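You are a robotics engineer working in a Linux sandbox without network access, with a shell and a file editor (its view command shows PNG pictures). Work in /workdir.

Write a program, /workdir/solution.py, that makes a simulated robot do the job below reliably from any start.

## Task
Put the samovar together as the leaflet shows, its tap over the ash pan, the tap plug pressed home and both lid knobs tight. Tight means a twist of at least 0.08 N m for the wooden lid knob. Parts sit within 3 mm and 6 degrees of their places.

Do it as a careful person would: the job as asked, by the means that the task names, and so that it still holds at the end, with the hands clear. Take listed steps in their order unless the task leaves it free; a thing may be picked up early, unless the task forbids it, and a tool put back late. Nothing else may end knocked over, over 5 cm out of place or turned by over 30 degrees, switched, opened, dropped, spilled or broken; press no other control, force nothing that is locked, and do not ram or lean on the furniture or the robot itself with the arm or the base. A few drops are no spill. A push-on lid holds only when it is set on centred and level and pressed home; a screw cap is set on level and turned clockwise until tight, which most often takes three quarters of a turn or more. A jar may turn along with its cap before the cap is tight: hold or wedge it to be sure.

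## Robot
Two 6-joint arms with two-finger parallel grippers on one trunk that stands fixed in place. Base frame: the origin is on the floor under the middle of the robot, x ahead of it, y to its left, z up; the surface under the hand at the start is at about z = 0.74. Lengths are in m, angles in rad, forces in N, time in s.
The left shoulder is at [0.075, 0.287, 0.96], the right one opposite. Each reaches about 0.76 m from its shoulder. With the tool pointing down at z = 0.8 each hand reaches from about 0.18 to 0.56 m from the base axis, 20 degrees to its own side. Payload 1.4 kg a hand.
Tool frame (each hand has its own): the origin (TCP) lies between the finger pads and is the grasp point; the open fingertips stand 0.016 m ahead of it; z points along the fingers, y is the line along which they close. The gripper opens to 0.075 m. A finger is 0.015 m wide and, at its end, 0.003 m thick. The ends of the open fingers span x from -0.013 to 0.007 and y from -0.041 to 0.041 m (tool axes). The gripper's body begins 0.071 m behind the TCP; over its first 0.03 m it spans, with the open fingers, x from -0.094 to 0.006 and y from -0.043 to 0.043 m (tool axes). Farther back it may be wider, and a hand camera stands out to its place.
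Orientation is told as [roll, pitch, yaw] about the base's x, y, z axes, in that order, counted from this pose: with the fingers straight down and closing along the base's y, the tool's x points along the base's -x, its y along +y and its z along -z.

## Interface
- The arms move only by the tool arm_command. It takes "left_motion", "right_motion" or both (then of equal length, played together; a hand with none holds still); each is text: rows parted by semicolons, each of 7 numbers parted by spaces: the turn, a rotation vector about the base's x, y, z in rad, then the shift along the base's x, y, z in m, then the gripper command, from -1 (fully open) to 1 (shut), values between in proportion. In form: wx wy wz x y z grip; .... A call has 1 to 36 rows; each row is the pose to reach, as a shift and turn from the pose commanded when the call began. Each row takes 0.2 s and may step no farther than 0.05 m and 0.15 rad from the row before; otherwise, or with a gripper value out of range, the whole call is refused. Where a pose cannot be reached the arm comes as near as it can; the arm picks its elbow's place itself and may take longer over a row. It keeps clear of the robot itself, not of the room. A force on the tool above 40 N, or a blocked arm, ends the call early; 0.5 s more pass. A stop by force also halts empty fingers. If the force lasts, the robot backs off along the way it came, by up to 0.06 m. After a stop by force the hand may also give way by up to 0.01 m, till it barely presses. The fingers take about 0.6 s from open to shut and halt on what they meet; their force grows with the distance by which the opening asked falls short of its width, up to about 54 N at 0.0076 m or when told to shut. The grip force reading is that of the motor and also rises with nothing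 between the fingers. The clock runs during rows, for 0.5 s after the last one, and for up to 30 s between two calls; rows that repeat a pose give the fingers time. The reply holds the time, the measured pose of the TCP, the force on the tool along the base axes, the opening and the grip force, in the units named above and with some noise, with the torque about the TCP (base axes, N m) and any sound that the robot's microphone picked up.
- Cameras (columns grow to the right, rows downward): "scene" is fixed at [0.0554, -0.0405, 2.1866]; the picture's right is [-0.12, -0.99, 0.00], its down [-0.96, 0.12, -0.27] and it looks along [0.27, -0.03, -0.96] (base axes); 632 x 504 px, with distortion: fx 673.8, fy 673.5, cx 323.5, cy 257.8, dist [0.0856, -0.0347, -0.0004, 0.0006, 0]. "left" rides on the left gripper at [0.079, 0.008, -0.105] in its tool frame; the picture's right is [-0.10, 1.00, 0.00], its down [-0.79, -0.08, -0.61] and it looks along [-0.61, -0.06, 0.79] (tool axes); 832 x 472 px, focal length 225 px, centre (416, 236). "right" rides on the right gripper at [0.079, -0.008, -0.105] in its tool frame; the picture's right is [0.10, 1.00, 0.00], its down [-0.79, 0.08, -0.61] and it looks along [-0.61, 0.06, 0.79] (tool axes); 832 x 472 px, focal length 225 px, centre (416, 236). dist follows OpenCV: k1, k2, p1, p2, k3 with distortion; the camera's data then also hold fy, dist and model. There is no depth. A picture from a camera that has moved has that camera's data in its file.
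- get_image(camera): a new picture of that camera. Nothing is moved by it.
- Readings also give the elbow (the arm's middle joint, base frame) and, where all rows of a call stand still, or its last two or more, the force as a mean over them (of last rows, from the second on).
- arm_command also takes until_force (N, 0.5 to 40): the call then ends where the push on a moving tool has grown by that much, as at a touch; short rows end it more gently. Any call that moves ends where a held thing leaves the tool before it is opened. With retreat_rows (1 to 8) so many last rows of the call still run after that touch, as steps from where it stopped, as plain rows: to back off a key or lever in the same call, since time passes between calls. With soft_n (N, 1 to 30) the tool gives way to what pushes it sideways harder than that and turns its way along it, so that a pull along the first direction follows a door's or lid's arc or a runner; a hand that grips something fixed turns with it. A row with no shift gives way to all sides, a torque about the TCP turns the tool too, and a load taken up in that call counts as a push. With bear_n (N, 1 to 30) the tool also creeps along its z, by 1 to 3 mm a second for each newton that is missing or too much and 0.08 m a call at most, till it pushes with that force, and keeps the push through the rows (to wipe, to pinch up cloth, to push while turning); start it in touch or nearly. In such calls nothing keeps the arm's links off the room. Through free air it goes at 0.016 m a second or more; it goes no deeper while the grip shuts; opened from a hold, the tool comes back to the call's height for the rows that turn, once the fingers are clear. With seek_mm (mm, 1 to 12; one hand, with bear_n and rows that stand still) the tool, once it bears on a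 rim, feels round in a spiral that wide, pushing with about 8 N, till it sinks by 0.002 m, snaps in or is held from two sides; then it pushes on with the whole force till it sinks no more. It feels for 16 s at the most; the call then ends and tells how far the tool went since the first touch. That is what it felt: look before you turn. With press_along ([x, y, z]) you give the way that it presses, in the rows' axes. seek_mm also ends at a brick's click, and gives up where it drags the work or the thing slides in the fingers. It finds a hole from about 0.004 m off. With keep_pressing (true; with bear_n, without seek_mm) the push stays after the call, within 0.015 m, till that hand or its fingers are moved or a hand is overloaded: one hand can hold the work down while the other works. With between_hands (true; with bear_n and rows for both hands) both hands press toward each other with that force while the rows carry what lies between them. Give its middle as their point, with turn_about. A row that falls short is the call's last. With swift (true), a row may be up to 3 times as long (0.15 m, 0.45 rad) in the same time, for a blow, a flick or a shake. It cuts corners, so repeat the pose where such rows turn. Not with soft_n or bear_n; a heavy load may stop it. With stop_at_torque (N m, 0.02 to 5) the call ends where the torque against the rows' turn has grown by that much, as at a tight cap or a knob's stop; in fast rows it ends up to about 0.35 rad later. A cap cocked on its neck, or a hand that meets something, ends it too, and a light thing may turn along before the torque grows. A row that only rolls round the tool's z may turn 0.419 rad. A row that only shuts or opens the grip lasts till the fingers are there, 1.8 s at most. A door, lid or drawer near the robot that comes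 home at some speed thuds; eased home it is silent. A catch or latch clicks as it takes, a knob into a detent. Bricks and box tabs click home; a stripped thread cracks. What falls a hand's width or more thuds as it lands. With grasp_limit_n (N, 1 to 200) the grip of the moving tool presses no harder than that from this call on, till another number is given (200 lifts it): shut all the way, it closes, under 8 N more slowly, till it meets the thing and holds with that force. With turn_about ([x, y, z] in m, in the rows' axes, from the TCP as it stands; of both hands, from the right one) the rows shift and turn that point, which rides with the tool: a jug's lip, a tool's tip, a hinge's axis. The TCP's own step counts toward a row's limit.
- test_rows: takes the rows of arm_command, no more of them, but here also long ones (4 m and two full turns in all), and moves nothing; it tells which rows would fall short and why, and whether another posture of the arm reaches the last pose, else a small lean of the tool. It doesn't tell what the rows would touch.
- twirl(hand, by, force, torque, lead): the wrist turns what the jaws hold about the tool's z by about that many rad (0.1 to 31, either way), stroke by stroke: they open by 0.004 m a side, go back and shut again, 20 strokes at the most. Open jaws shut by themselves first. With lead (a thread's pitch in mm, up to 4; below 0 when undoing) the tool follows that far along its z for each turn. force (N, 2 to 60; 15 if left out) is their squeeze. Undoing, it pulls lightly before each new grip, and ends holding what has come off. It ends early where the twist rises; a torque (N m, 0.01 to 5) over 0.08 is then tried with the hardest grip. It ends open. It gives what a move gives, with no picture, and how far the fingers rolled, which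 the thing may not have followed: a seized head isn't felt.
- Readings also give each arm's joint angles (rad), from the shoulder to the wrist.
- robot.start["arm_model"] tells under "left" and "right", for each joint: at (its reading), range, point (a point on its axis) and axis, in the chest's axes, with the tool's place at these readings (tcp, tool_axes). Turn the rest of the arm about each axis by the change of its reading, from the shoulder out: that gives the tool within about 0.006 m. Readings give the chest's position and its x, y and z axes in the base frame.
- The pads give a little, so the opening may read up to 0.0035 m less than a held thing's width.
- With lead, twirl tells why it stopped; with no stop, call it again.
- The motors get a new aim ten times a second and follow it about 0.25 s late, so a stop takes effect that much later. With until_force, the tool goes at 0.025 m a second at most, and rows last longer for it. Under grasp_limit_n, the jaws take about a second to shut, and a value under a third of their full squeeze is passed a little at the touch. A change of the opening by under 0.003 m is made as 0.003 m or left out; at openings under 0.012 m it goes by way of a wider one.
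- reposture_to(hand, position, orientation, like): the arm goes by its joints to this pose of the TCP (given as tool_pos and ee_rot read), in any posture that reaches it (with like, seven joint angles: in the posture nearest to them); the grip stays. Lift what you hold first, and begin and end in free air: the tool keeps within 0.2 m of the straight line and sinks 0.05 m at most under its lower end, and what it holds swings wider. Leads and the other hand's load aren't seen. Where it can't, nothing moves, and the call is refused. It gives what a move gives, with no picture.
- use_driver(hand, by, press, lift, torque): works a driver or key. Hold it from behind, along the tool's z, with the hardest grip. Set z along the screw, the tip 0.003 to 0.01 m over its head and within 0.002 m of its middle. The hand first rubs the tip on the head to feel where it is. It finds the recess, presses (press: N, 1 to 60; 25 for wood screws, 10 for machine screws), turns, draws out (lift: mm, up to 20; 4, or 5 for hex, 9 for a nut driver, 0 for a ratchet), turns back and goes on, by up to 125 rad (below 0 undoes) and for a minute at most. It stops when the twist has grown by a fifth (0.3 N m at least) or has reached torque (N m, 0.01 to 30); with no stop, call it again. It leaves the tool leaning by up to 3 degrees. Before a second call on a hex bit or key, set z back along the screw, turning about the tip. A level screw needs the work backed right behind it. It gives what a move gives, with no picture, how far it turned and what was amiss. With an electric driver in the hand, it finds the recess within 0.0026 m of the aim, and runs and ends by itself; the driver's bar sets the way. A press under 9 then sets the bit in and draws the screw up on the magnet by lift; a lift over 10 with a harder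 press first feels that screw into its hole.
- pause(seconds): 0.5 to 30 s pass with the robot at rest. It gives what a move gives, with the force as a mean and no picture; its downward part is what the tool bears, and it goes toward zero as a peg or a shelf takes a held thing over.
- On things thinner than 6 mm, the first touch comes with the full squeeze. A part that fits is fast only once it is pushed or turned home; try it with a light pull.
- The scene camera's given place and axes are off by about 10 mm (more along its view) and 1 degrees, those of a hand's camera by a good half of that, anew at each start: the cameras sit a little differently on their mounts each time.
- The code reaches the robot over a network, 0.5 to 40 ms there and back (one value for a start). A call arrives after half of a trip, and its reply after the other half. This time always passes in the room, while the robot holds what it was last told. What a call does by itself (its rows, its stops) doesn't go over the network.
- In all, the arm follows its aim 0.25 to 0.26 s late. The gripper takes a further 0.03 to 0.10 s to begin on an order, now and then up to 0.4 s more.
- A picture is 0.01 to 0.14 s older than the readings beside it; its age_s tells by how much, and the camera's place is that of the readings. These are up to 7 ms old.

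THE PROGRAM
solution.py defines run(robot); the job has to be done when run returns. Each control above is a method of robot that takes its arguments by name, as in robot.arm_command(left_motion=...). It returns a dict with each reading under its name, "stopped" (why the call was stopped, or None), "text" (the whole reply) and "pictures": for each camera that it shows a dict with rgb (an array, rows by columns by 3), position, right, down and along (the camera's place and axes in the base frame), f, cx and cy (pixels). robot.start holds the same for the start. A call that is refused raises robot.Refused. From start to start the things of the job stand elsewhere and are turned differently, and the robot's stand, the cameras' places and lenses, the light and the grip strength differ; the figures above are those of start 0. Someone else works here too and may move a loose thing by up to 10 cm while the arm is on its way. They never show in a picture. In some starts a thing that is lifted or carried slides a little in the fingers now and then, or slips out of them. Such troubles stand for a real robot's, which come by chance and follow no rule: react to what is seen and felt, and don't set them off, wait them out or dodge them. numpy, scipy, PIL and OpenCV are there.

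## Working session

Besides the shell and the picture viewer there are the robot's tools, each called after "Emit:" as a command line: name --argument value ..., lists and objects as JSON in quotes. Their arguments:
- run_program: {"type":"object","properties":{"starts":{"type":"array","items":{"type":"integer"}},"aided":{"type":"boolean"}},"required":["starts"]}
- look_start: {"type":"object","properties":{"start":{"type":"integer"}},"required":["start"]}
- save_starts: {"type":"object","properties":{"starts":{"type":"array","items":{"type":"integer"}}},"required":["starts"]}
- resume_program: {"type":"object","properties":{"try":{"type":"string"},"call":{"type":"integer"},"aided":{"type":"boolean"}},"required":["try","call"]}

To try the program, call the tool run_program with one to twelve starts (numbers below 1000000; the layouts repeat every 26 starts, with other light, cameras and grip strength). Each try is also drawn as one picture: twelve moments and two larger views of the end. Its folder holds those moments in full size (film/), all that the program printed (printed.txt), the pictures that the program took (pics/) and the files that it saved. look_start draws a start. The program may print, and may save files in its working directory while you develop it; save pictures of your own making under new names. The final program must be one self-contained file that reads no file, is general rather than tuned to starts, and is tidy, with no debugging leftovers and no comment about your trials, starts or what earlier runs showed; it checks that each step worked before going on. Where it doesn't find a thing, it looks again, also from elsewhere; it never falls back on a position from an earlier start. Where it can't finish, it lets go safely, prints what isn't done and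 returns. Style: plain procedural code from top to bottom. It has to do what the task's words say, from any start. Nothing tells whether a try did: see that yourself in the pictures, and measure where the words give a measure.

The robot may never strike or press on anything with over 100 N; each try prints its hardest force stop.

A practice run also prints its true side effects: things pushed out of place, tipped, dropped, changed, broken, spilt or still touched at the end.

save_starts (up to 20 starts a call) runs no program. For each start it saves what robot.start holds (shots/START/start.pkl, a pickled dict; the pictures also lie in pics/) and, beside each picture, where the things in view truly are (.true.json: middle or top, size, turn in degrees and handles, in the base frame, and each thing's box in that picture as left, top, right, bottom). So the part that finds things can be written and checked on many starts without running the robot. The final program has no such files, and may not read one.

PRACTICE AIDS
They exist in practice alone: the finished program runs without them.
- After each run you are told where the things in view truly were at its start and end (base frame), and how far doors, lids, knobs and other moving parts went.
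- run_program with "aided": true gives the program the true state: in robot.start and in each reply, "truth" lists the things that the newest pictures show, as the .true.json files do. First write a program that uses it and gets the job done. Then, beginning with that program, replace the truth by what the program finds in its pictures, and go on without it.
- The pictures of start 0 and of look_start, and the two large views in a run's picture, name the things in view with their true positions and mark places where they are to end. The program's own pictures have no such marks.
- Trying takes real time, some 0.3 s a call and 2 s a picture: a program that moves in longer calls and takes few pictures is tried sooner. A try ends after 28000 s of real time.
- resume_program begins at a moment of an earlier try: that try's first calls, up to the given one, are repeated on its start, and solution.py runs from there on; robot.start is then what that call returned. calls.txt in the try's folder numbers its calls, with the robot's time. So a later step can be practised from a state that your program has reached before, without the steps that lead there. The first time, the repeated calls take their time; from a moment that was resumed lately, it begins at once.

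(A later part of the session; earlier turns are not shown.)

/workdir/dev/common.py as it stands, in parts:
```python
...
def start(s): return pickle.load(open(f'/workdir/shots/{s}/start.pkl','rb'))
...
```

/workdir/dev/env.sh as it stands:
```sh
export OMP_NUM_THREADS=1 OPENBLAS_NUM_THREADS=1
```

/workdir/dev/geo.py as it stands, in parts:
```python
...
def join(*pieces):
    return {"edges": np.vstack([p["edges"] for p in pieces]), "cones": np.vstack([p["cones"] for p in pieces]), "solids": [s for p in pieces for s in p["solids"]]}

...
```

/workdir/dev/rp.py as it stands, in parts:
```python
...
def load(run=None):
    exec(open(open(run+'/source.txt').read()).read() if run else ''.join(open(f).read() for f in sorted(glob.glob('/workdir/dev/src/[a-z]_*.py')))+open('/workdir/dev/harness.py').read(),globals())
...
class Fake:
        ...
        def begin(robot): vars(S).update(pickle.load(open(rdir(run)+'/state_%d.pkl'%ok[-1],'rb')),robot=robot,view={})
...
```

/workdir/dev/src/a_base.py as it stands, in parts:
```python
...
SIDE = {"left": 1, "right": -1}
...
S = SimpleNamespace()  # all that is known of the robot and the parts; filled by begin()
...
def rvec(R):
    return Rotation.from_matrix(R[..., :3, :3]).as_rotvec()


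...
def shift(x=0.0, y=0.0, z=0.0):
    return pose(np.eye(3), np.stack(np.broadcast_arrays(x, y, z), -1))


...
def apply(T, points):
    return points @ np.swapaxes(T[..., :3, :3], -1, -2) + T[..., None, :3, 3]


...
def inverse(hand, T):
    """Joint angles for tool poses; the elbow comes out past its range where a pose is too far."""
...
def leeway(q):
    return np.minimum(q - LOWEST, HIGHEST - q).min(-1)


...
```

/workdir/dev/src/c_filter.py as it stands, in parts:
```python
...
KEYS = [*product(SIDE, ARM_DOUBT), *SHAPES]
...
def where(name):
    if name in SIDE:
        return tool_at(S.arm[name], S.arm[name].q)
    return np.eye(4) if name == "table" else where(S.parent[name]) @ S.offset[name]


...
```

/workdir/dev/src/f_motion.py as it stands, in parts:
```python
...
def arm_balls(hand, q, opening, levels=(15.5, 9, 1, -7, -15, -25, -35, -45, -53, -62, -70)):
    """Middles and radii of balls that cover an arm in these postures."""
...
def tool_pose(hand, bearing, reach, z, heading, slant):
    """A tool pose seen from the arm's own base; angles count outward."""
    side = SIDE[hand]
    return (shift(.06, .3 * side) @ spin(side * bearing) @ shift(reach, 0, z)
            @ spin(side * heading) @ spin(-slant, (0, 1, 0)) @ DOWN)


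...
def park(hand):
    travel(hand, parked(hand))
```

```bash
cd /workdir/dev; cat harness.py; echo ------; cat build.py; echo ------; cat res.sh mid.sh n.sh; echo ------; cat ed.py; echo -----; cat rp.py; echo -----; cat /tmp/x.py; ls /workdir /workdir/runs | head -80
```

```text
# ======== development harness
import pickle, os, time, sys, glob, traceback
np.set_printoptions(precision=1, suppress=True, linewidth=200, formatter={'float': lambda x: '%.1f' % x})
cv2.setNumThreads(1)
DEV = SimpleNamespace(out=None, n=0, t=0, truth={}, log=[], cpu=time.process_time())
TRUE_NAMES = {'samovar firebox': 'firebox', 'ash pan': 'pan', 'fire grate': 'grate', 'brass boiler': 'boiler', 'boiler lid': 'lid', 'teapot crown': 'crown', 'enamel teapot': 'teapot', 'tea strainer': 'strainer', 'enamel teapot lid': 'cap', 'tap plug': 'plug', 'wooden lid knob': 'knob', 'key block': 'block'}
def note(*a):
    DEV.out.write('%d %.0f ' % (DEV.n, DEV.t) + ' '.join('%.2f' % x if isinstance(x, (float, np.floating)) else str(x) for x in a) + '\n'); DEV.out.flush()
def true_pose(t):
    n = TRUE_NAMES[t['name']]
    return shift(*t['centre'][:2], t['foot_top_z'][0]) @ spin(np.radians(t['yaw'])) @ shift(*{'boiler': [0, .026, 0], 'teapot': [.0007, 0, 0]}.get(n, [0, 0, 0]))
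def keep_truth(r):
    new = {}
    for t in r.get('truth') or []:
        if t['name'] in TRUE_NAMES: new.setdefault(TRUE_NAMES[t['name']], []).append(t)
    if len(new.get('knob', [])) == 1 and 'knob' in DEV.truth:
        far = max(DEV.truth['knob'], key=lambda t: norm(np.subtract(t['centre'], new['knob'][0]['centre'])))
        if norm(np.subtract(far['centre'], new['knob'][0]['centre'])) > .02: new['knob'].append(far)
    DEV.truth.update(new); DEV.fresh = new
def true_of(name):
    return min(DEV.truth[name.split()[0]], key=lambda t: norm((true_pose(t) - where(name))[:3, 3]))
def compare():
    E = {n: np.r_[(where(n) - true_pose(true_of(n)))[:2, 3] * 1000, np.degrees(wrap(yaw_of(where(n)) - yaw_of(true_pose(true_of(n))), SHAPES[n].period or 1e-9))] for n in S.parent if n.split()[0] in DEV.truth}
    A = np.array([[[1, 0, -where(n)[1, 3]], [0, 1, where(n)[0, 3]]] for n in E]); b = np.array([e[:2] for e in E.values()]); w = np.ones(len(E))
    for _ in range(20):
        x = np.linalg.lstsq((A * w[:, None, None]).reshape(-1, 3), (b * w[:, None]).ravel(), rcond=None)[0]; r = norm(b - A @ x, axis=1); w = 1 / np.sqrt(1 + r * r / 4)
    s = 'gauge %s median %.1f ' % (x, np.median(r)) + ' '.join('%s(%.0fmm %.0fdeg)' % (n, d, E[n][2]) for n, d in zip(E, r) if d > 4 or abs(E[n][2]) > 5) + ' missing %s' % [n for n in SHAPES if n not in S.parent]
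    note('compare', s); print(s)
def versus(name, parent):
    if name.split()[0] in DEV.truth and parent in DEV.truth:
        a, b = inv(true_pose(true_of(parent))) @ true_pose(true_of(name)), inv(where(parent)) @ where(name)
        if not SHAPES[parent].period: a = spin(yaw_of(true_pose(true_of(parent))) - yaw_of(where(parent))) @ a
        note('versus', name, 'true', a[:3, 3] * 1000, 'yaw %.0f tilt %.0f' % (np.degrees(yaw_of(a)), true_of(name)['tilt']), 'mine', b[:3, 3] * 1000, np.degrees(rvec(b)))
def checkpoint(label):
    if not getattr(DEV, 'replay', 0): pickle.dump({k: v for k, v in vars(S).items() if k not in ('robot', 'view', 'views')}, open('state_%d.pkl' % DEV.n, 'wb'))
    note('CHECKPOINT', label)
class Spy:
    def __init__(s, robot):
        s.r = robot; s.start = robot.start; s.Refused = robot.Refused; keep_truth(robot.start)
        s.f = open('log.pkl', 'wb'); pickle.dump(dict(robot.start), s.f)
    def __getattr__(s, k):
        def call(**kw):
            DEV.n += 1
            try: r = getattr(s.r, k)(**kw)
            except s.Refused as e:
                note('REFUSED', k, e); pickle.dump((k, kw, str(e)), s.f); raise
            DEV.t = r.get('time', DEV.t); DEV.last = r
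            if k == 'get_image': keep_truth(r)
            elif r['stopped'] or 'reach' in r['text'] or k != 'arm_command' or any('sound' in x or 'hear' in x for x in r): note('REPLY', k, r['stopped'], [l for l in r['text'].split('\n') if not l.startswith(('left_', 'right_', 'chest', 'time'))])
            pickle.dump((k, kw, {**r, 'pictures': {c: {**p, 'rgb': cv2.imencode('.png', p['rgb'], [cv2.IMWRITE_PNG_COMPRESSION, 1])[1]} for c, p in r['pictures'].items()}}), s.f); s.f.flush()
            return r
        return call
plain_run = run
def run(robot):
    DEV.out = open('notes.txt', 'w')
    try: plain_run(Spy(robot))
    except Trouble as e: print('TROUBLE', e)
    except Exception: print(traceback.format_exc()[-600:]); note(traceback.format_exc())
    print('calls', DEV.n, 'time', DEV.t, 'cpu %.0f' % (time.process_time() - DEV.cpu))
------
import sys,glob,shutil,time,os
src=''.join(open(f).read() for f in sorted(glob.glob('/workdir/dev/src/[a-z]_*.py')))
if 'final' in sys.argv: src=''.join(l for l in src.splitlines(True) if '# DEV' not in l)
else:
    src+=open('/workdir/dev/harness.py').read()
    for f in sys.argv[1:]: src+=open(f).read()
    os.makedirs('/workdir/dev/old',exist_ok=True);keep='/workdir/dev/old/%d.py'%time.time();open(keep,'w').write(src)
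    src+=f"spied_run = run\ndef run(robot):\n    open('source.txt', 'w').write({keep!r}); spied_run(robot)\n"
compile(src,'solution.py','exec');open('/workdir/solution.py','w').write(src);print(len(src.splitlines()),'lines')
------
# res.sh RUN CALL [extra.py]
cat > /tmp/res.py <<X
DEV.n = $2
def begin(robot): vars(S).update(pickle.load(open('/workdir/runs/${1/_/_start}/state_$2.pkl', 'rb')), robot=robot, view={})
def survey(): pass
def compare(): pass
def choose_site(): return []
X
python build.py /tmp/res.py $3
# mid.sh RUN CALL experiment.py : the experiment defines trial()
[ -f /workdir/runs/${1/_/_start}/mid_$2.pkl ] || python -c "exec(open('rp.py').read());mkstate('$1',$2)"
cat > /tmp/res.py <<X
DEV.n = $2
def tell(*names, camera=None):
    if camera: S.robot.get_image(camera=camera)
    note('TRUE', *['%s %s yaw %.0f tilt %.0f;' % (n, true_pose(true_of(n))[:3, 3] * 1000 - [0, 0, 740], true_of(n)['yaw'], true_of(n)['tilt']) for n in names if n.split()[0] in DEV.fresh])
def plain_run(robot):
    vars(S).update(pickle.load(open('/workdir/runs/${1/_/_start}/mid_$2.pkl', 'rb')), robot=robot, view={}); trial()
X
python build.py /tmp/res.py $3
# n.sh RUN FROM TO [regex to keep]
awk -v a=$2 -v b=$3 '$1>=a && $1<=b' /workdir/runs/${1/_/_start}/notes.txt | grep -E "^[0-9]+ [0-9]+ (${4:-[^t]})" | cut -d' ' -f1,3- | sed 's/\.0 / /g;s/\.0]/]/g' | cut -c1-200
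------
import glob
def sub(a,b,n=1):
    hits=[f for f in sorted(glob.glob('/workdir/dev/src/*.py'))+['/workdir/dev/harness.py'] if a in open(f).read()]
    tot=sum(open(f).read().count(a) for f in hits);assert tot==n or (n==0 and tot),(tot,a)
    for f in hits: s=open(f).read();open(f,'w').write(s.replace(a,b))
def redef(name,text):
    import re
    for f in sorted(glob.glob('/workdir/dev/src/*.py')):
        s=open(f).read();m=re.search(r'^def %s\(.*?(?=^\S|\Z)'%name,s,re.S|re.M)
        if m: open(f,'w').write(s[:m.start()]+(text.strip('\n')+'\n\n\n' if text.strip() else '')+s[m.end():]);return
    raise KeyError(name)
-----
"""replay: exec(open('rp.py').read()); replay(run, stop=call number, cur=True for the current sources)"""
import glob,pickle,io,sys
class Halt(BaseException): pass
def load(run=None):
    exec(open(open(run+'/source.txt').read()).read() if run else ''.join(open(f).read() for f in sorted(glob.glob('/workdir/dev/src/[a-z]_*.py')))+open('/workdir/dev/harness.py').read(),globals())
def rdir(run): return sorted(glob.glob('/workdir/runs/'+run.replace('_','_start')))[-1]
def entries(run):
    f=open(rdir(run)+'/log.pkl','rb')
    while True:
        try: yield pickle.load(f)
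        except EOFError: return
class Fake:
    class Refused(Exception): pass
    def __init__(s,run,stop): s.it=entries(run);s.start=next(s.it);s.stop=stop;keep_truth(s.start)
    def __getattr__(s,k):
        def call(**kw):
            if DEV.n>=s.stop: raise Halt
            DEV.n+=1;k0,kw0,r=next(s.it,(None,)*3)
            if k0!=k or kw0.get('camera')!=kw.get('camera') or set(kw0)!=set(kw): print('diverged at',DEV.n,k0,k);raise Halt
            if isinstance(r,str): raise s.Refused(r)
            for p in r['pictures'].values(): p['rgb']=cv2.imdecode(p['rgb'],1);DEV.rgb=p['rgb'];DEV.cam=kw.get('camera')
            DEV.t=r.get('time',DEV.t);DEV.last=r
            if k=='get_image': keep_truth(r)
            return r
        return call
def replay(run,stop=1e9,cur=False,hook=None):
    load(None if cur else rdir(run));DEV.replay=1;DEV.out=open('/tmp/notes.txt','w')
    if hook: hook()
    try: plain_run(Fake(run,stop))
    except Halt: pass
def drawn(view,name=None,half=None,size=480,lines=True,label=''):
    rgb=(255*(np.clip(view.fine,0,255)/255)**.7).astype('u1');W=inv(camera_frame(view.arm)[0])
    if name:
        p=apply(W@where(name),SHAPES[name].middle)[0];c=project(p);half=half or FOCAL*SHAPES[name].radius/norm(p)*1.7+15;s=size/2/half;dim=(size,size)
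    else: c=CENTRE;s=1;dim=(832,472)
    o=(np.array(dim)-1)/2;im=cv2.warpAffine(rgb,np.c_[np.eye(2)*s,o-s*c],dim,flags=cv2.INTER_CUBIC)
    for n in S.parent if lines else ():
        T=W@where(n)
        for u in (edge_pixels(outline(view,SHAPES[n],T,neighbours(view,n,T))[0],T)[0]-c)*s+o: cv2.circle(im,tuple(np.round(u).astype(int).tolist()),int(s>2.5),(255,0,0) if n==name or not name else (0,255,255),-1)
    im=im[::-1,::-1].copy();cv2.putText(im,str(label),(4,18),0,.6,(255,255,0),2);return im
from common import mosaic,plot
def state(run,n,cur=True):
    load(None if cur else rdir(run));DEV.replay=1;DEV.out=open('/tmp/notes.txt','w');vars(S).update(pickle.load(open(rdir(run)+'/state_%d.pkl'%n,'rb')),view={})
def gallery(run,name,calls,size=420,cols=3,cur=False,**kw):
    ims=[]
    def hook():
        global track
        t0=track
        def track(view,names=None):
            s=t0(view,names)
            if DEV.n in calls and len(ims)<len(calls): ims.append(drawn(view,name if isinstance(name,str) else name[calls.index(DEV.n)],size=size,label=DEV.n,**kw))
            return s
    replay(run,max(calls),cur,hook,first=min(calls)-1);mosaic(ims,cols)
def replay(run,stop=1e9,cur=False,hook=None,first=0):
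    global begin,survey,compare,choose_site
    load(None if cur else rdir(run));DEV.replay=1;DEV.out=open('/tmp/notes.txt','w')
    ns=sorted(int(f.split('_')[-1][:-4]) for f in glob.glob(rdir(run)+'/state_*.pkl'))
    resumed='def survey(): pass' in open(open(rdir(run)+'/source.txt').read()).read()
    fake=Fake(run,stop);DEV.n=ns[0] if resumed else 0
    ok=[n for n in ns if n<=max(first,DEV.n) and (lambda s:s['focus']==list(STEPS)[min(len(s['done']),11)])(pickle.load(open(rdir(run)+'/state_%d.pkl'%n,'rb')))]
    if ok:
        while DEV.n<ok[-1]:
            e=next(fake.it);DEV.n+=1
            if e[0]=='get_image': keep_truth(e[2])
        def begin(robot): vars(S).update(pickle.load(open(rdir(run)+'/state_%d.pkl'%ok[-1],'rb')),robot=robot,view={})
        survey=compare=lambda:None;choose_site=lambda:[]
    if hook: hook()
    try: plain_run(fake)
    except Halt: pass
    except Trouble as e: print(e)
def gallery(run,name,calls,size=400,cols=4,cur=False,**kw):
    ims=[]
    def hook():
        global look
        l0=look
        def look(*hands,**k):
            s=l0(*hands,**k)
            if DEV.n in calls:
                for h in hands: ims.append(drawn(S.view[h],name if isinstance(name,str) else name[calls.index(DEV.n)],size=size,label='%d %s'%(DEV.n,h),**kw))
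            return s
    replay(run,max(calls),cur,hook,first=min(calls)-1);mosaic(ims,cols)
def mkstate(run,n):
    replay(run,n,first=n-1);pickle.dump({k: v for k, v in vars(S).items() if k not in ('robot', 'view', 'views')}, open(rdir(run)+'/mid_%d.pkl' % n, 'wb'))
-----
def trial():
    hand='right'; name='knob 1'
    base=upright(shift(*(where('lid')-seat_of('lid'))[:3,3])@nearest_seat('lid')@STEPS[name].seat); h0=yaw_of(inv(base)@where(hand)@DOWN)
    def Q(t,z): return joints_for(hand, base@shift(z=z)@spin(h0-t)@DOWN@inv(PADS))
    t=np.arange(-30,31)*.1; q=Q(t,.018); note('range',np.degrees(t[leeway(q)>.08]).round(),(clearance(hand,q[leeway(q)>.08],.032,['lid'])*1000).round())
    ok=t[(leeway(q)>.08)&(leeway(Q(t,.025))>.05)]; lo,hi=max(ok.min(),-2.2),min(ok.max(),.9)
    a=0
    def turn(path,free):
        follow(hand, glide([S.arm[hand].q,*path],.11), free=free)
        note('off', (inv(base)@where(hand)@PADS)[:3,3]*1000)
    set_grip(hand,.031);turn(Q(np.zeros(1),.018),True)
    for limit in [10]*11+[14,20,30,50]:
        set_grip(hand,0,grasp_limit_n=limit)
        note('limit',limit,DEV.last['right_grasp_force'])
        turn(Q(np.linspace(a,hi,16)[1:],.017),False)
        tell('knob 1','lid',camera='right')
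        set_grip(hand,.031)
        turn(Q(np.linspace(hi,lo,16)[1:],np.r_[[.024]*14,.018]),True); a=lo
        tell('knob 1','lid','boiler',camera='right')
/workdir:
dev
pics
runs
shots
solution.py
start0

/workdir/runs:
003_start0
004_start0
004_start1
005_start1
005_start14
005_start3
005_start4
005_start5
005_start6
006_start4
006_start6
007_start4
008_start10
008_start17
008_start2
008_start21
009_start0
009_start1
009_start3
009_start4
009_start5
009_start6
009_start7
009_start8
010_start0
010_start3
011_start0
011_start3
012_start0
013_start0
014_start0
015_start0
016_start0
016_start2
016_start3
016_start4
017_start0
018_start0
```

View /workdir/start0/pics/000_scene.png

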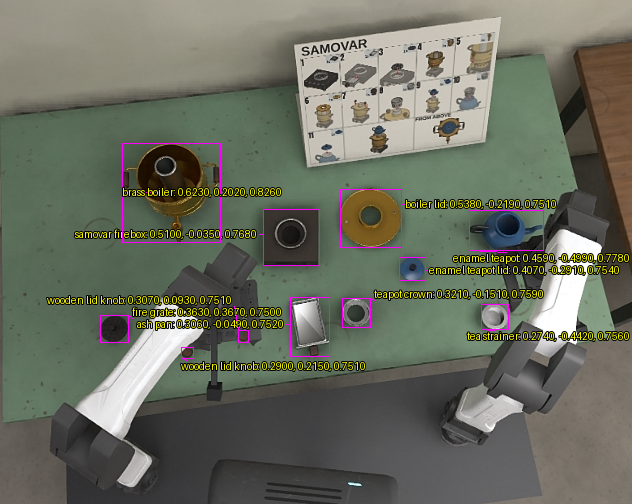

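```bash
cd /workdir/dev; ls ../runs/018_start0 | head -20; cat ../runs/018_start0/notes.txt | cut -c1-190 | head -110
```

```text
calls.txt
film
film.png
log.pkl
notes.txt
pics
printed.txt
solution.py
source.txt
385 0 range [-166.0 -160.0 -155.0 -149.0 -143.0 -138.0 -132.0 -126.0 -120.0 -115.0 -109.0 -103.0 -97.0 -92.0 -86.0 -80.0 -74.0 -69.0 -63.0 -57.0 -52.0 -46.0 -40.0 -34.0 -29.0 -23.0 -17.0 -11
 17.0 23.0 29.0 34.0 40.0 46.0 52.0 57.0 63.0 69.0] [11.0 11.0 11.0 11.0 11.0 11.0 11.0 11.0 11.0 11.0 11.0 11.0 10.0 10.0 9.0 7.0 5.0 3.0 3.0 3.0 3.0 4.0 6.0 8.0 10.0 10.0 10.0 10.0 10.0 10
387 551 follow right 3 [-5.0 2.0 -11.0 -0.0 -1.0 -3.0] [1.0 1.0 -1.0 1.0 -1.0 1.0] 0.01
387 551 off [-1.1 -2.0 17.0]
388 552 limit 10 14.00
389 555 follow right 10 [-7.0 -1.0 6.0 2.0 -11.0 9.0] [1.0 -1.0 1.0 -1.0 1.0 1.0] 0.01
389 555 off [-1.7 1.6 16.2]
390 555 TRUE knob 1 [316.0 -27.0 186.0] yaw -136 tilt 0; lid [371.0 -15.0 173.0] yaw -168 tilt 0;
392 563 follow right 26 [-0.0 -1.0 2.0 -3.0 -5.0 3.0] [1.0 -1.0 1.0 -1.0 1.0 -1.0] 0.01
392 563 off [0.8 -1.0 18.1]
393 563 TRUE knob 1 [317.0 -27.0 186.0] yaw -136 tilt 0; lid [371.0 -15.0 173.0] yaw -168 tilt 0; boiler [372.7 -16.1 44.0] yaw -165 tilt 0;
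394 564 limit 10 8.00
395 571 follow right 26 [-5.0 10.0 -11.0 12.0 1.0 4.0] [-1.0 -1.0 1.0 -1.0 1.0 1.0] 0.01
395 571 off [-2.8 4.4 17.6]
396 571 TRUE knob 1 [316.0 -26.0 186.0] yaw 48 tilt 0; lid [372.0 -17.0 173.0] yaw -171 tilt 0;
398 578 follow right 26 [2.0 5.0 -7.0 5.0 6.0 -2.0] [1.0 -1.0 1.0 -1.0 -1.0 -1.0] 0.01
398 578 off [1.2 -3.6 17.8]
399 578 TRUE knob 1 [317.0 -26.0 186.0] yaw 48 tilt 0; lid [372.0 -17.0 173.0] yaw -171 tilt 0; boiler [372.7 -16.1 44.0] yaw -165 tilt 0;
400 580 limit 10 11.70
401 587 follow right 26 [-4.0 -1.0 3.0 1.0 -1.0 -0.0] [-1.0 -1.0 1.0 -1.0 1.0 1.0] 0.01
401 587 off [-2.1 4.9 17.6]
402 587 TRUE knob 1 [319.0 -27.0 186.0] yaw -128 tilt 0; lid [374.0 -18.0 173.0] yaw -170 tilt 0;
404 594 follow right 26 [-0.0 0.0 5.0 -5.0 6.0 3.0] [1.0 -1.0 1.0 -1.0 -1.0 -1.0] 0.01
404 594 off [1.6 -2.4 19.4]
405 594 TRUE knob 1 [319.0 -27.0 186.0] yaw -128 tilt 0; lid [374.0 -18.0 173.0] yaw -170 tilt 0; boiler [372.7 -17.1 44.0] yaw -165 tilt 0;
406 596 limit 10 14.20
407 602 follow right 26 [-4.0 3.0 -0.0 6.0 -2.0 3.0] [-1.0 -1.0 1.0 -1.0 1.0 1.0] 0.01
407 602 off [-1.7 5.0 18.1]
408 602 TRUE knob 1 [317.0 -25.0 185.0] yaw 56 tilt 0; lid [373.0 -18.0 173.0] yaw -173 tilt 0;
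410 610 follow right 26 [2.0 2.0 -6.0 4.0 8.0 3.0] [1.0 -1.0 1.0 -1.0 -1.0 -1.0] 0.01
410 610 off [1.3 -3.0 17.2]
411 610 TRUE knob 1 [317.0 -25.0 185.0] yaw 56 tilt 0; lid [373.0 -18.0 173.0] yaw -173 tilt 0; boiler [373.2 -17.0 44.0] yaw -164 tilt 0;
412 612 limit 10 7.50
413 618 follow right 26 [-2.0 -1.0 -2.0 3.0 -1.0 5.0] [-1.0 -1.0 1.0 -1.0 1.0 1.0] 0.01
413 618 off [-2.6 3.7 16.3]
414 618 TRUE knob 1 [318.0 -28.0 185.0] yaw -119 tilt 0; lid [373.0 -18.0 173.0] yaw -170 tilt 0;
416 626 follow right 26 [-1.0 -7.0 5.0 -1.0 4.0 -2.0] [1.0 -1.0 1.0 -1.0 -1.0 -1.0] 0.01
416 626 off [2.2 -1.9 17.1]
417 626 TRUE knob 1 [318.0 -28.0 185.0] yaw -119 tilt 0; lid [373.0 -18.0 173.0] yaw -170 tilt 0; boiler [372.2 -17.0 44.0] yaw -164 tilt 0;
418 628 limit 10 11.20
419 634 follow right 26 [-5.0 3.0 -2.0 5.0 -6.0 2.0] [-1.0 -1.0 1.0 -1.0 1.0 1.0] 0.01
419 634 off [-2.2 4.2 17.4]
420 634 TRUE knob 1 [317.0 -26.0 184.0] yaw 66 tilt 0; lid [372.0 -18.0 173.0] yaw -172 tilt 0;
422 642 follow right 26 [-1.0 -1.0 7.0 -7.0 8.0 -2.0] [1.0 -1.0 1.0 -1.0 -1.0 -1.0] 0.01
422 642 off [0.9 -1.9 19.1]
423 642 TRUE knob 1 [317.0 -26.0 184.0] yaw 66 tilt 0; lid [372.0 -18.0 173.0] yaw -172 tilt 0; boiler [372.2 -17.0 44.0] yaw -164 tilt 0;
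424 644 limit 10 11.60
425 650 follow right 26 [-4.0 -1.0 3.0 -1.0 -1.0 2.0] [-1.0 -1.0 1.0 -1.0 1.0 1.0] 0.01
425 650 off [-2.7 4.7 17.6]
426 650 TRUE knob 1 [318.0 -27.0 184.0] yaw -110 tilt 0; lid [373.0 -19.0 173.0] yaw -171 tilt 0;
428 658 follow right 26 [-1.0 0.0 1.0 2.0 6.0 -4.0] [1.0 -1.0 1.0 -1.0 -1.0 -1.0] 0.01
428 658 off [1.4 -1.9 18.1]
429 658 TRUE knob 1 [318.0 -27.0 184.0] yaw -110 tilt 0; lid [373.0 -18.0 173.0] yaw -171 tilt 0; boiler [372.6 -17.9 44.0] yaw -163 tilt 0;
430 660 limit 10 11.00
431 666 follow right 26 [-4.0 -1.0 1.0 5.0 -4.0 5.0] [-1.0 -1.0 1.0 -1.0 1.0 1.0] 0.01
431 666 off [-1.7 4.5 16.9]
432 666 TRUE knob 1 [317.0 -25.0 184.0] yaw 74 tilt 0; lid [372.0 -19.0 173.0] yaw -174 tilt 0;
434 674 follow right 26 [-0.0 1.0 -6.0 6.0 6.0 1.0] [1.0 -1.0 1.0 -1.0 -1.0 -1.0] 0.01
434 674 off [1.5 -2.5 16.6]
435 674 TRUE knob 1 [317.0 -25.0 184.0] yaw 75 tilt 0; lid [373.0 -19.0 173.0] yaw -174 tilt 0; boiler [372.6 -17.9 44.0] yaw -163 tilt 0;
436 675 limit 10 11.80
437 682 follow right 26 [-7.0 3.0 -4.0 17.0 1.0 16.0] [-1.0 -1.0 1.0 -1.0 1.0 1.0] 0.01
437 682 off [-1.3 7.0 17.3]
438 682 TRUE knob 1 [318.0 -25.0 183.0] yaw -90 tilt 0; lid [374.0 -19.0 173.0] yaw -174 tilt 0;
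440 690 follow right 26 [-1.0 -2.0 7.0 -9.0 6.0 3.0] [1.0 -1.0 1.0 -1.0 -1.0 -1.0] 0.01
440 690 off [0.8 -2.6 19.3]
441 690 TRUE knob 1 [317.0 -24.0 183.0] yaw -90 tilt 0; lid [373.0 -18.0 173.0] yaw -174 tilt 0; boiler [372.2 -18.0 44.0] yaw -164 tilt 0;
442 691 limit 10 5.70
443 696 REPLY arm_command stopped in row 15 (right hand): the held thing left the tool; the commanded pose is now the measured one ["right joints allow a turn about the tool's z of: [1.745, 
```

```bash
cd /workdir/dev; . env.sh; sed -n '/^def trial/,$p' ../runs/017_start0/solution.py | head -40; python - <<'E'
import pickle
r=pickle.load(open('/workdir/runs/017_start0/rows.pkl','rb'))
print(len(r)); 
for x in r[:3]: print([ (y.shape if hasattr(y,'shape') else y) for y in x])
E
grep -h "would meet" ../runs/016_start*/notes.txt | cut -c1-420
```

```text
def trial():
    hand='right'; name='knob 1'
    out=[]; rng=np.random.default_rng(0); aim=S.drive['left'].aim
    while len(out)<160:
        T=tool_pose('left',*rng.uniform([-1.1,.2,.76,-2,0],[.8,.5,.93,2,.8])); q=inverse('left',T); q0=inverse('left',shift(x=.08)@T)
        p,r=arm_balls('left',q,.04); g=(np.maximum(p[:,0]-.135,p[:,2]-.885)-r).min()
        if min(leeway(q),leeway(q0))<.1 or not -.01<g<.04: continue
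        rows='; '.join(' '.join('%.5f'%v for v in np.r_[rvec(U@inv(aim)),(U-aim)[:3,3],0]) for U in (shift(x=.08)@T,T))
        out.append((T,S.robot.r.test_rows(left_motion=rows)['text']))
    pickle.dump(out,open('rows.pkl','wb'))
    tell('knob 1','lid','boiler',camera='right')
    base=where(hand); 
    def turn(a,b,z=0):
        q=joints_for(hand, shift(z=z)@base@spin(np.linspace(a,b,8)[1:]))
        follow(hand, glide([S.arm[hand].q,*q],.1), free=False)
        note('off', (inv(where('lid'))@where(hand))[:3,3]*1000, np.degrees(yaw_of(inv(base)@where(hand))))
    a=0
    for limit in [10]*10+[15,20,30,50]:
        set_grip(hand,0,grasp_limit_n=limit)
        note('limit',limit,DEV.last['right_grasp_force'])
        while a<.89:
            turn(a,a+.6); a+=.6
            tell('knob 1','lid',camera='right')
        set_grip(hand,.033)
        turn(a,-.9); a=-.9
        tell('knob 1','lid','boiler',camera='right')
spied_run = run
def run(robot):
    open('source.txt', 'w').write('/workdir/dev/old/1798970802.py'); spied_run(robot)
160
[(4, 4), 'every row is in reach']
[(4, 4), 'every row is in reach']
[(4, 4), 'every row is in reach']
416 619 REPLY arm_command None ["right hand out of reach, approached as far as the arm can: row 18 (row 18: the arm would meet the robot's body; short by 0.013 m and 0.017 rad)", "right joints allow a turn about the tool's z of: [0.0, 0.0]"]
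252 406 REPLY arm_command None ['left hand out of reach, approached as far as the arm can: row 1 (row 1: the arm would meet the other arm; short by 0.011 m and 0.035 rad)', "left joints allow a turn about the tool's z of: [0.0, -1.745]"]
115 202 REPLY arm_command None ["left hand out of reach, approached as far as the arm can: row 4 (row 4: the arm would meet the robot's body; short by 0.006 m and 0.017 rad)", "left joints allow a turn about the tool's z of: [0.0, -2.269]"]
```

```bash
cd /workdir/dev; . env.sh; cat > /tmp/y.py <<'E'
def plain_run(robot):
    begin(robot)
    for hand in SIDE: park(hand)
    out=[]; rng=np.random.default_rng(0)
    for hand in SIDE:
      aim=S.drive[hand].aim; n=0
      while n<260:
        T=tool_pose(hand,*rng.uniform([-1.3,.15,.755,-2,0],[.8,.5,.97,2,.9])); q=inverse(hand,T); q0=inverse(hand,shift(x=.06,z=.03)@T)
        p,r=arm_balls(hand,q,.04); g=(np.maximum(p[:,0]-.135,p[:,2]-.885)-r).min()
        if min(leeway(q),leeway(q0))<.08 or not -.015<g<.06: continue
        rows='; '.join(' '.join('%.5f'%v for v in np.r_[rvec(U@inv(aim)),(U-aim)[:3,3],0]) for U in (shift(x=.06,z=.03)@T,T))
        out.append((hand,T,S.robot.r.test_rows(**{hand+'_motion':rows})['text'])); n+=1
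    pickle.dump(out,open('rows.pkl','wb'))
E
python build.py /tmp/y.py
```

```text
1700 lines
```

Emit:
run_program --starts '[0,3]' --aided true

```text
start 0: the program ran to its end; ended at 29 s after 522 calls; force stops 0; side effects: none; picture: runs/019_start0/film.png
truly, at the start (base frame, m): samovar firebox middle [0.51, -0.035, 0.768], turned -98.0 degrees; ash pan middle [0.306, -0.049, 0.752], turned -87.0 degrees; fire grate middle [0.363, 0.367, 0.75], turned -149.0 degrees; brass boiler middle [0.623, 0.202, 0.826], turned -94.0 degrees; boiler lid middle [0.538, -0.219, 0.751], turned 94.0 degrees; teapot crown middle [0.321, -0.151, 0.759], turned -98.0 degrees; enamel teapot middle [0.459, -0.499, 0.778], turned -99.0 degrees; tea strainer middle [0.274, -0.442, 0.756], turned 140.0 degrees; enamel teapot lid middle [0.407, -0.291, 0.754], turned -91.0 degrees; tap plug middle [0.392, 0.201, 0.769], turned -119.0 degrees; wooden lid knob middle [0.29, 0.215, 0.751], turned 28.0 degrees; wooden lid knob middle [0.307, 0.093, 0.751], turned 18.0 degrees; key block middle [0.392, 0.201, 0.748], turned -119.0 degrees
truly, at the end (base frame, m): samovar firebox middle [0.51, -0.035, 0.768], turned -98.0 degrees; ash pan middle [0.306, -0.049, 0.752], turned -87.0 degrees; fire grate middle [0.363, 0.367, 0.75], turned -149.0 degrees; brass boiler middle [0.623, 0.202, 0.826], turned -94.0 degrees; boiler lid middle [0.538, -0.219, 0.751], turned 94.0 degrees; teapot crown middle [0.321, -0.151, 0.759], turned -98.0 degrees; enamel teapot middle [0.459, -0.499, 0.778], turned -99.0 degrees; tea strainer middle [0.274, -0.442, 0.756], turned 140.0 degrees; enamel teapot lid middle [0.407, -0.291, 0.754], turned -91.0 degrees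; tap plug middle [0.392, 0.201, 0.769], turned -119.0 degrees; wooden lid knob middle [0.29, 0.215, 0.751], turned 28.0 degrees; wooden lid knob middle [0.307, 0.093, 0.751], turned 18.0 degrees; key block middle [0.392, 0.201, 0.748], turned -119.0 degrees
calls 2 time 8.3 cpu 3

start 3: the program ran to its end; ended at 21 s after 522 calls; force stops 0; side effects: none; picture: runs/019_start3/film.png
truly, at the start (base frame, m): samovar firebox middle [0.518, 0.07, 0.768], turned 13.0 degrees; ash pan middle [0.3, 0.165, 0.752], turned 140.0 degrees; fire grate middle [0.541, 0.557, 0.75], turned 77.0 degrees; brass boiler middle [0.503, 0.281, 0.826], turned -100.0 degrees; boiler lid middle [0.581, -0.164, 0.751], turned 179.0 degrees; teapot crown middle [0.372, -0.011, 0.759], turned 65.0 degrees; enamel teapot middle [0.497, -0.358, 0.778], turned 46.0 degrees; tea strainer middle [0.381, -0.211, 0.756], turned 111.0 degrees; enamel teapot lid middle [0.278, -0.018, 0.754], turned 96.0 degrees; tap plug middle [0.492, 0.432, 0.769], turned -80.0 degrees; wooden lid knob middle [0.398, 0.525, 0.751], turned 59.0 degrees; wooden lid knob middle [0.327, 0.288, 0.751], turned 150.0 degrees; key block middle [0.492, 0.432, 0.748], turned -80.0 degrees
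truly, at the end (base frame, m): samovar firebox middle [0.518, 0.07, 0.768], turned 13.0 degrees; ash pan middle [0.3, 0.165, 0.752], turned 140.0 degrees; fire grate middle [0.541, 0.557, 0.75], turned 77.0 degrees; brass boiler middle [0.503, 0.281, 0.826], turned -100.0 degrees; boiler lid middle [0.581, -0.164, 0.751], turned 179.0 degrees; teapot crown middle [0.372, -0.011, 0.759], turned 65.0 degrees; enamel teapot middle [0.497, -0.358, 0.778], turned 46.0 degrees; tea strainer middle [0.381, -0.211, 0.756], turned 111.0 degrees; enamel teapot lid middle [0.278, -0.018, 0.754], turned 96.0 degrees; tap plug middle [0.492, 0.432, 0.769], turned -80.0 degrees; wooden lid knob middle [0.398, 0.525, 0.751], turned 59.0 degrees; wooden lid knob middle [0.327, 0.288, 0.751], turned 150.0 degrees; key block middle [0.492, 0.432, 0.748], turned -80.0 degrees
calls 2 time 9.3 cpu 3
```

```bash
cd /workdir/dev; . env.sh; cat > /tmp/a.py <<'E'
exec(open('rp.py').read());load()
import re,collections
S.x=np.zeros(6*len(KEYS));S.arm={h:SimpleNamespace(hand=h,strain=np.zeros(6),torque=np.zeros(6)) for h in SIDE}
r=pickle.load(open('/workdir/runs/019_start0/rows.pkl','rb'));r3=pickle.load(open('/workdir/runs/019_start3/rows.pkl','rb'))
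print(collections.Counter(re.sub(r'[\d.]+','',x[2])[:110] for x in r).most_common(6))
print(sum(("body" in a[2])!=("body" in b[2]) for a,b in zip(r,r3)))
D=[]
for h,T,t in r:
    q=inverse(h,T);p,rad=arm_balls(h,q,.04)
    g=np.maximum(p[:,0]-.135,p[:,2]-.885)-rad;i=g.argmin()
    m=re.search(r'row 2: ([^;]*); short by ([\d.]+)',t)
    D.append((g[i],"body" in t,h,i,p[i],T,m and m.groups(),q))
D.sort(key=lambda d:d[0])
for lo in np.arange(-.015,.06,.005):
    s=[d[1] for d in D if lo<=d[0]<lo+.005];print(round(lo*1000),len(s),sum(s))
for d in [d for d in D if d[1]][-25:]: print(round(d[0]*1000),d[2],d[3],d[4]*1000,d[5][:3,3]*1000,d[6][1] if d[6] else None,np.degrees(d[7]).round())
E
python /tmp/a.py
```

```text
Traceback (most recent call last):
  File "/tmp/a.py", line 1, in <module>
    exec(open('rp.py').read());load()
    ~~~~^^^^^^^^^^^^^^^^^^^^^^
  File "<string>", line 41, in <module>
ModuleNotFoundError: No module named 'common'
```

```bash
cd /workdir/dev; echo 'export OMP_NUM_THREADS=1 OPENBLAS_NUM_THREADS=1 PYTHONPATH=/workdir/dev' > env.sh; . env.sh; python /tmp/a.py
```

```text
Traceback (most recent call last):
  File "/tmp/a.py", line 1, in <module>
    exec(open('rp.py').read());load()
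    ~~~~^^^^^^^^^^^^^^^^^^^^^^
  File "<string>", line 41, in <module>
  File "/workdir/dev/common.py", line 1, in <module>
    import json,pickle,glob,numpy as np,cv2
ModuleNotFoundError: No module named 'cv2'
```

```bash
cd /workdir/dev; echo 'export OMP_NUM_THREADS=1 OPENBLAS_NUM_THREADS=1 PYTHONPATH=$PYTHONPATH:/workdir/dev' > env.sh; . env.sh; python /tmp/a.py
```

```text
[('every row is in reach', 368), ("left hand would fall short: row  (row : the arm would meet the robot's body; short by  m and  rad; no clear po", 49), ("right hand would fall short: row  (row : the arm would meet the robot's body; short by  m and  rad; no clear p", 49), ('right hand would fall short: row ,  (row : joint  at its end ( is at the shoulder); short by  m and  rad; anot', 11), ('left hand would fall short: row ,  (row : joint  at its end ( is at the shoulder); short by  m and  rad; anoth', 8), ("right hand would fall short: row ,  (row : the arm would meet the robot's body; short by  m and  rad; no clear", 8)]
35
-15 13 6
-10 26 13
-5 22 11
0 28 10
5 19 9
10 41 13
15 41 15
20 34 13
25 39 10
30 38 6
35 47 4
40 39 5
45 42 4
50 43 1
55 44 0
28 left 148 [-1.7 181.4 939.8] [126.0 114.8 934.0] None [-99.0 -36.0 57.0 49.0 -47.0 -63.0]
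28 left 127 [163.0 207.5 903.4] [201.6 184.2 833.6] 0.006 [-27.0 -8.0 57.0 40.0 -1.0 -75.0]
29 right 127 [163.7 -113.0 897.9] [211.6 -95.6 832.2] 0.005 [53.0 2.0 47.0 27.0 -7.0 -26.0]
29 right 101 [164.3 -197.7 914.0] [197.7 -195.2 873.3] 0.004 [14.0 -15.0 55.0 57.0 -38.0 -102.0]
30 left 61 [164.6 -140.6 877.1] [214.6 -172.2 818.7] 0.011 [-71.0 41.0 -3.0 23.0 5.0 9.0]
31 right 115 [166.5 -184.6 914.5] [195.5 -218.1 861.8] 0.016 [31.0 -12.0 52.0 47.0 0.0 2.0]
32 left 148 [193.8 127.1 893.4] [224.4 40.2 782.4] 0.006 [-59.0 29.0 25.0 33.0 1.0 12.0]
32 left 49 [167.1 175.9 911.0] [185.0 217.0 858.7] 0.023 [-30.0 -16.0 56.0 46.0 -2.0 -21.0]
32 left 0 [116.1 149.0 917.3] [135.3 154.6 934.3] 0.005 [-58.0 -43.0 54.0 53.0 9.0 17.0]
34 left 61 [168.6 210.6 853.7] [215.7 188.9 788.8] 0.017 [-34.0 -3.0 66.0 16.0 13.0 48.0]
34 right 25 [166.8 -396.5 918.6] [193.7 -382.4 908.3] 0.048 [-30.0 -44.0 59.0 48.0 3.0 6.0]
37 left 148 [90.3 346.2 949.5] [230.0 367.9 920.9] 0.042 [31.0 -53.0 64.0 40.0 14.0 17.0]
38 right 49 [172.7 -393.2 922.0] [201.2 -358.6 869.7] 0.02 [-23.0 -16.0 53.0 48.0 0.0 2.0]
38 right 131 [172.8 -92.6 866.3] [231.4 -117.1 758.3] 0.011 [36.0 17.0 56.0 10.0 -30.0 -75.0]
39 right 131 [174.1 -254.9 868.8] [232.6 -321.1 780.0] 0.008 [-5.0 0.0 65.0 28.0 -12.0 -107.0]
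40 right 148 [202.2 -367.3 844.4] [227.9 -249.6 765.2] 0.004 [12.0 1.0 71.0 10.0 -18.0 -64.0]
40 right 148 [78.7 -354.1 952.5] [208.7 -384.6 898.0] 0.039 [-36.0 -43.0 62.0 42.0 -11.0 -20.0]
41 left 148 [107.1 355.1 953.3] [220.9 384.6 869.9] 0.007 [28.0 -23.0 58.0 38.0 4.0 13.0]
44 right 19 [178.9 -426.5 926.9] [200.0 -409.5 922.6] 0.007 [-39.0 -30.0 50.0 51.0 -2.0 -6.0]
45 right 25 [179.0 -404.3 929.6] [197.5 -379.8 920.3] 0.017 [-38.0 -47.0 58.0 50.0 -14.0 -24.0]
45 left 148 [58.5 356.5 957.2] [195.2 394.7 931.9] 0.055 [52.0 -57.0 62.0 48.0 24.0 28.0]
46 right 31 [181.2 -410.4 923.0] [215.0 -399.7 902.4] 0.013 [-31.0 -30.0 54.0 44.0 5.0 14.0]
49 right 73 [184.2 -216.0 930.1] [196.2 -235.7 941.5] 0.039 [24.0 -52.0 55.0 55.0 -2.0 -4.0]
50 right 43 [184.6 -412.7 929.6] [221.8 -385.5 889.9] 0.021 [-28.0 -28.0 56.0 41.0 -1.0 -3.0]
54 left 103 [189.0 321.2 934.7] [215.8 289.6 905.6] 0.039 [-7.0 -40.0 58.0 49.0 -7.0 -16.0]
```

```bash
cd /workdir/dev; . env.sh; cat > /tmp/a.py <<'E'
exec(open('rp.py').read());load()
import re,collections
S.x=np.zeros(6*len(KEYS));S.arm={h:SimpleNamespace(hand=h,strain=np.zeros(6),torque=np.zeros(6)) for h in SIDE}
import matplotlib;matplotlib.use('agg');import matplotlib.pyplot as plt
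E
python /tmp/a.py 2>&1 | tail -1; sed -i '$d' /tmp/a.py; cat >> /tmp/a.py <<'E'
ims=[]
for st in 0,3:
  r=pickle.load(open('/workdir/runs/019_start%d/rows.pkl'%st,'rb'))
  P=np.array([arm_balls(h,inverse(h,T),.04)[0]*[1,SIDE[h],1] for h,T,t in r]);rad=arm_balls('left',np.zeros(6),.04)[1]
  bad=np.array(['body' in t for h,T,t in r]);ok=np.array(['every row' in t for h,T,t in r])
  P,rad=P[:,:-8],rad[:-8]
  res=[]
  for a,b,rr,h in product(np.arange(.13,.2,.005),np.arange(.88,.95,.01),np.arange(.04,.19,.01),(.95,.98,1.01,1.05)):
    g=np.minimum(np.maximum(P[...,0]-a,P[...,2]-b),np.maximum(np.hypot(P[...,0]-.06,P[...,1]-.3)-rr,P[...,2]-h));g=(g-rad).min(1)
    res.append(((bad&(g>0)).sum()*5+(ok&(g<0)).sum(),(bad&(g>0)).sum(),(ok&(g<0)).sum(),a,b,rr,h))
  print(bad.sum(),ok.sum())
  for x in sorted(res)[:5]: print(np.round(x,3).tolist())
E
python /tmp/a.py
```

```text
ModuleNotFoundError: No module named 'matplotlib'
120 368
[142.0, 7.0, 107.0, 0.175, 0.88, 0.05, 0.98]
[143.0, 7.0, 108.0, 0.175, 0.88, 0.06, 0.98]
[144.0, 7.0, 109.0, 0.175, 0.88, 0.05, 1.01]
[144.0, 7.0, 109.0, 0.175, 0.88, 0.05, 1.05]
[146.0, 6.0, 116.0, 0.18, 0.88, 0.05, 0.98]
121 367
[141.0, 7.0, 106.0, 0.175, 0.88, 0.05, 0.98]
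[142.0, 7.0, 107.0, 0.175, 0.88, 0.06, 0.98]
[143.0, 7.0, 108.0, 0.175, 0.88, 0.05, 1.01]
[143.0, 7.0, 108.0, 0.175, 0.88, 0.05, 1.05]
[145.0, 6.0, 115.0, 0.18, 0.88, 0.05, 0.98]
```

```bash
cd /workdir/dev; . env.sh; cat > /tmp/a.py <<'E'
exec(open('rp.py').read());load()
from scipy.optimize import minimize
for st in 0,3:
  r=[x for x in pickle.load(open('/workdir/runs/019_start%d/rows.pkl'%st,'rb')) if 'body' in x[2] or 'every row' in x[2]]
  T=np.array([x[1] for x in r]);sd=np.array([SIDE[x[0]] for x in r]);bad=np.array(['body' in x[2] for x in r])
  def gap(v):
    b=v[:16].reshape(4,4);b=np.r_[b,b*[1,-1,1,1]];P=apply(T,b[:,:3]/1000)*1000
    d=np.stack([P[...,0]-135,P[...,2]-v[16]],-1);g1=norm(np.maximum(d,0),axis=-1)+np.minimum(d.max(-1),0)
    g2=np.hypot(np.hypot(P[...,0]-60,P[...,1]*sd[:,None]-300),np.maximum(P[...,2]-v[17],0))-v[18]
    return (np.minimum(g1,g2)-b[:,3]).min(1)
  v0=np.array([0,20,0,35,-50,25,-65,45,-44,0,-150,45,87,0,-115,40,885,950,40.])
  f=lambda v:np.logaddexp(0,gap(v)*np.where(bad,1,-1)/2).sum()+1e-4*((v-v0)**2).sum()
  v=minimize(f,v0,method='BFGS').x;g=gap(v);print(v[:16].reshape(4,4).round(),v[16:],'missed',np.sort(g[bad&(g>0)]),'false',np.sort(g[~bad&(g<0)]))
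E
python /tmp/a.py; python - <<'E'
import pickle
for s in range(8):
    d=pickle.load(open('/workdir/shots/%d/start.pkl'%s,'rb'));print(d['chest position'],d['arm_model']['left']['joints'][0]['point'] if 'joints' in d['arm_model']['left'] else list(d['arm_model']['left']))
E
```

```text
[[56.0 67.0 32.0 -12.0]
 [-30.0 14.0 -45.0 80.0]
 [-44.0 0.0 -150.0 45.0]
 [81.0 6.0 -129.0 35.0]] [847.8 999.0 33.0] missed [0.0 1.4 1.5 1.5 2.6 3.1 3.5 3.6 5.0 6.9 10.5 14.4 18.1 19.9 34.8] false [-15.7 -14.7 -11.3 -6.2 -5.1 -4.6 -2.2 -2.2 -1.7 -1.5 -1.4 -1.1 -0.7 -0.7 -0.7 -0.5]
[[22.0 45.0 13.0 24.0]
 [-27.0 23.0 -45.0 73.0]
 [-44.0 0.0 -150.0 45.0]
 [78.0 -0.0 -122.0 44.0]] [840.3 977.2 31.7] missed [0.2 1.5 1.6 2.0 2.3 2.5 2.6 2.9 3.6 7.6 7.6 11.8 14.7 27.4 29.9 44.0] false [-16.3 -12.0 -10.8 -6.8 -6.4 -4.6 -3.2 -3.0 -2.9 -2.1 -2.0 -1.8 -1.5 -1.1 -0.9 -0.9 -0.1 -0.1]
[0.0, -0.0001, 0.96] ['at', 'range', 'point', 'axis', 'slides', 'tcp', 'tool_axes']
[-0.0, 0.0001, 0.96] ['at', 'range', 'point', 'axis', 'slides', 'tcp', 'tool_axes']
[-0.0001, -0.0001, 0.96] ['at', 'range', 'point', 'axis', 'slides', 'tcp', 'tool_axes']
[0.0001, 0.0, 0.96] ['at', 'range', 'point', 'axis', 'slides', 'tcp', 'tool_axes']
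[-0.0001, -0.0001, 0.9601] ['at', 'range', 'point', 'axis', 'slides', 'tcp', 'tool_axes']
[0.0001, -0.0, 0.9599] ['at', 'range', 'point', 'axis', 'slides', 'tcp', 'tool_axes']
[0.0001, -0.0001, 0.9599] ['at', 'range', 'point', 'axis', 'slides', 'tcp', 'tool_axes']
[0.0, 0.0003, 0.9601] ['at', 'range', 'point', 'axis', 'slides', 'tcp', 'tool_axes']
```

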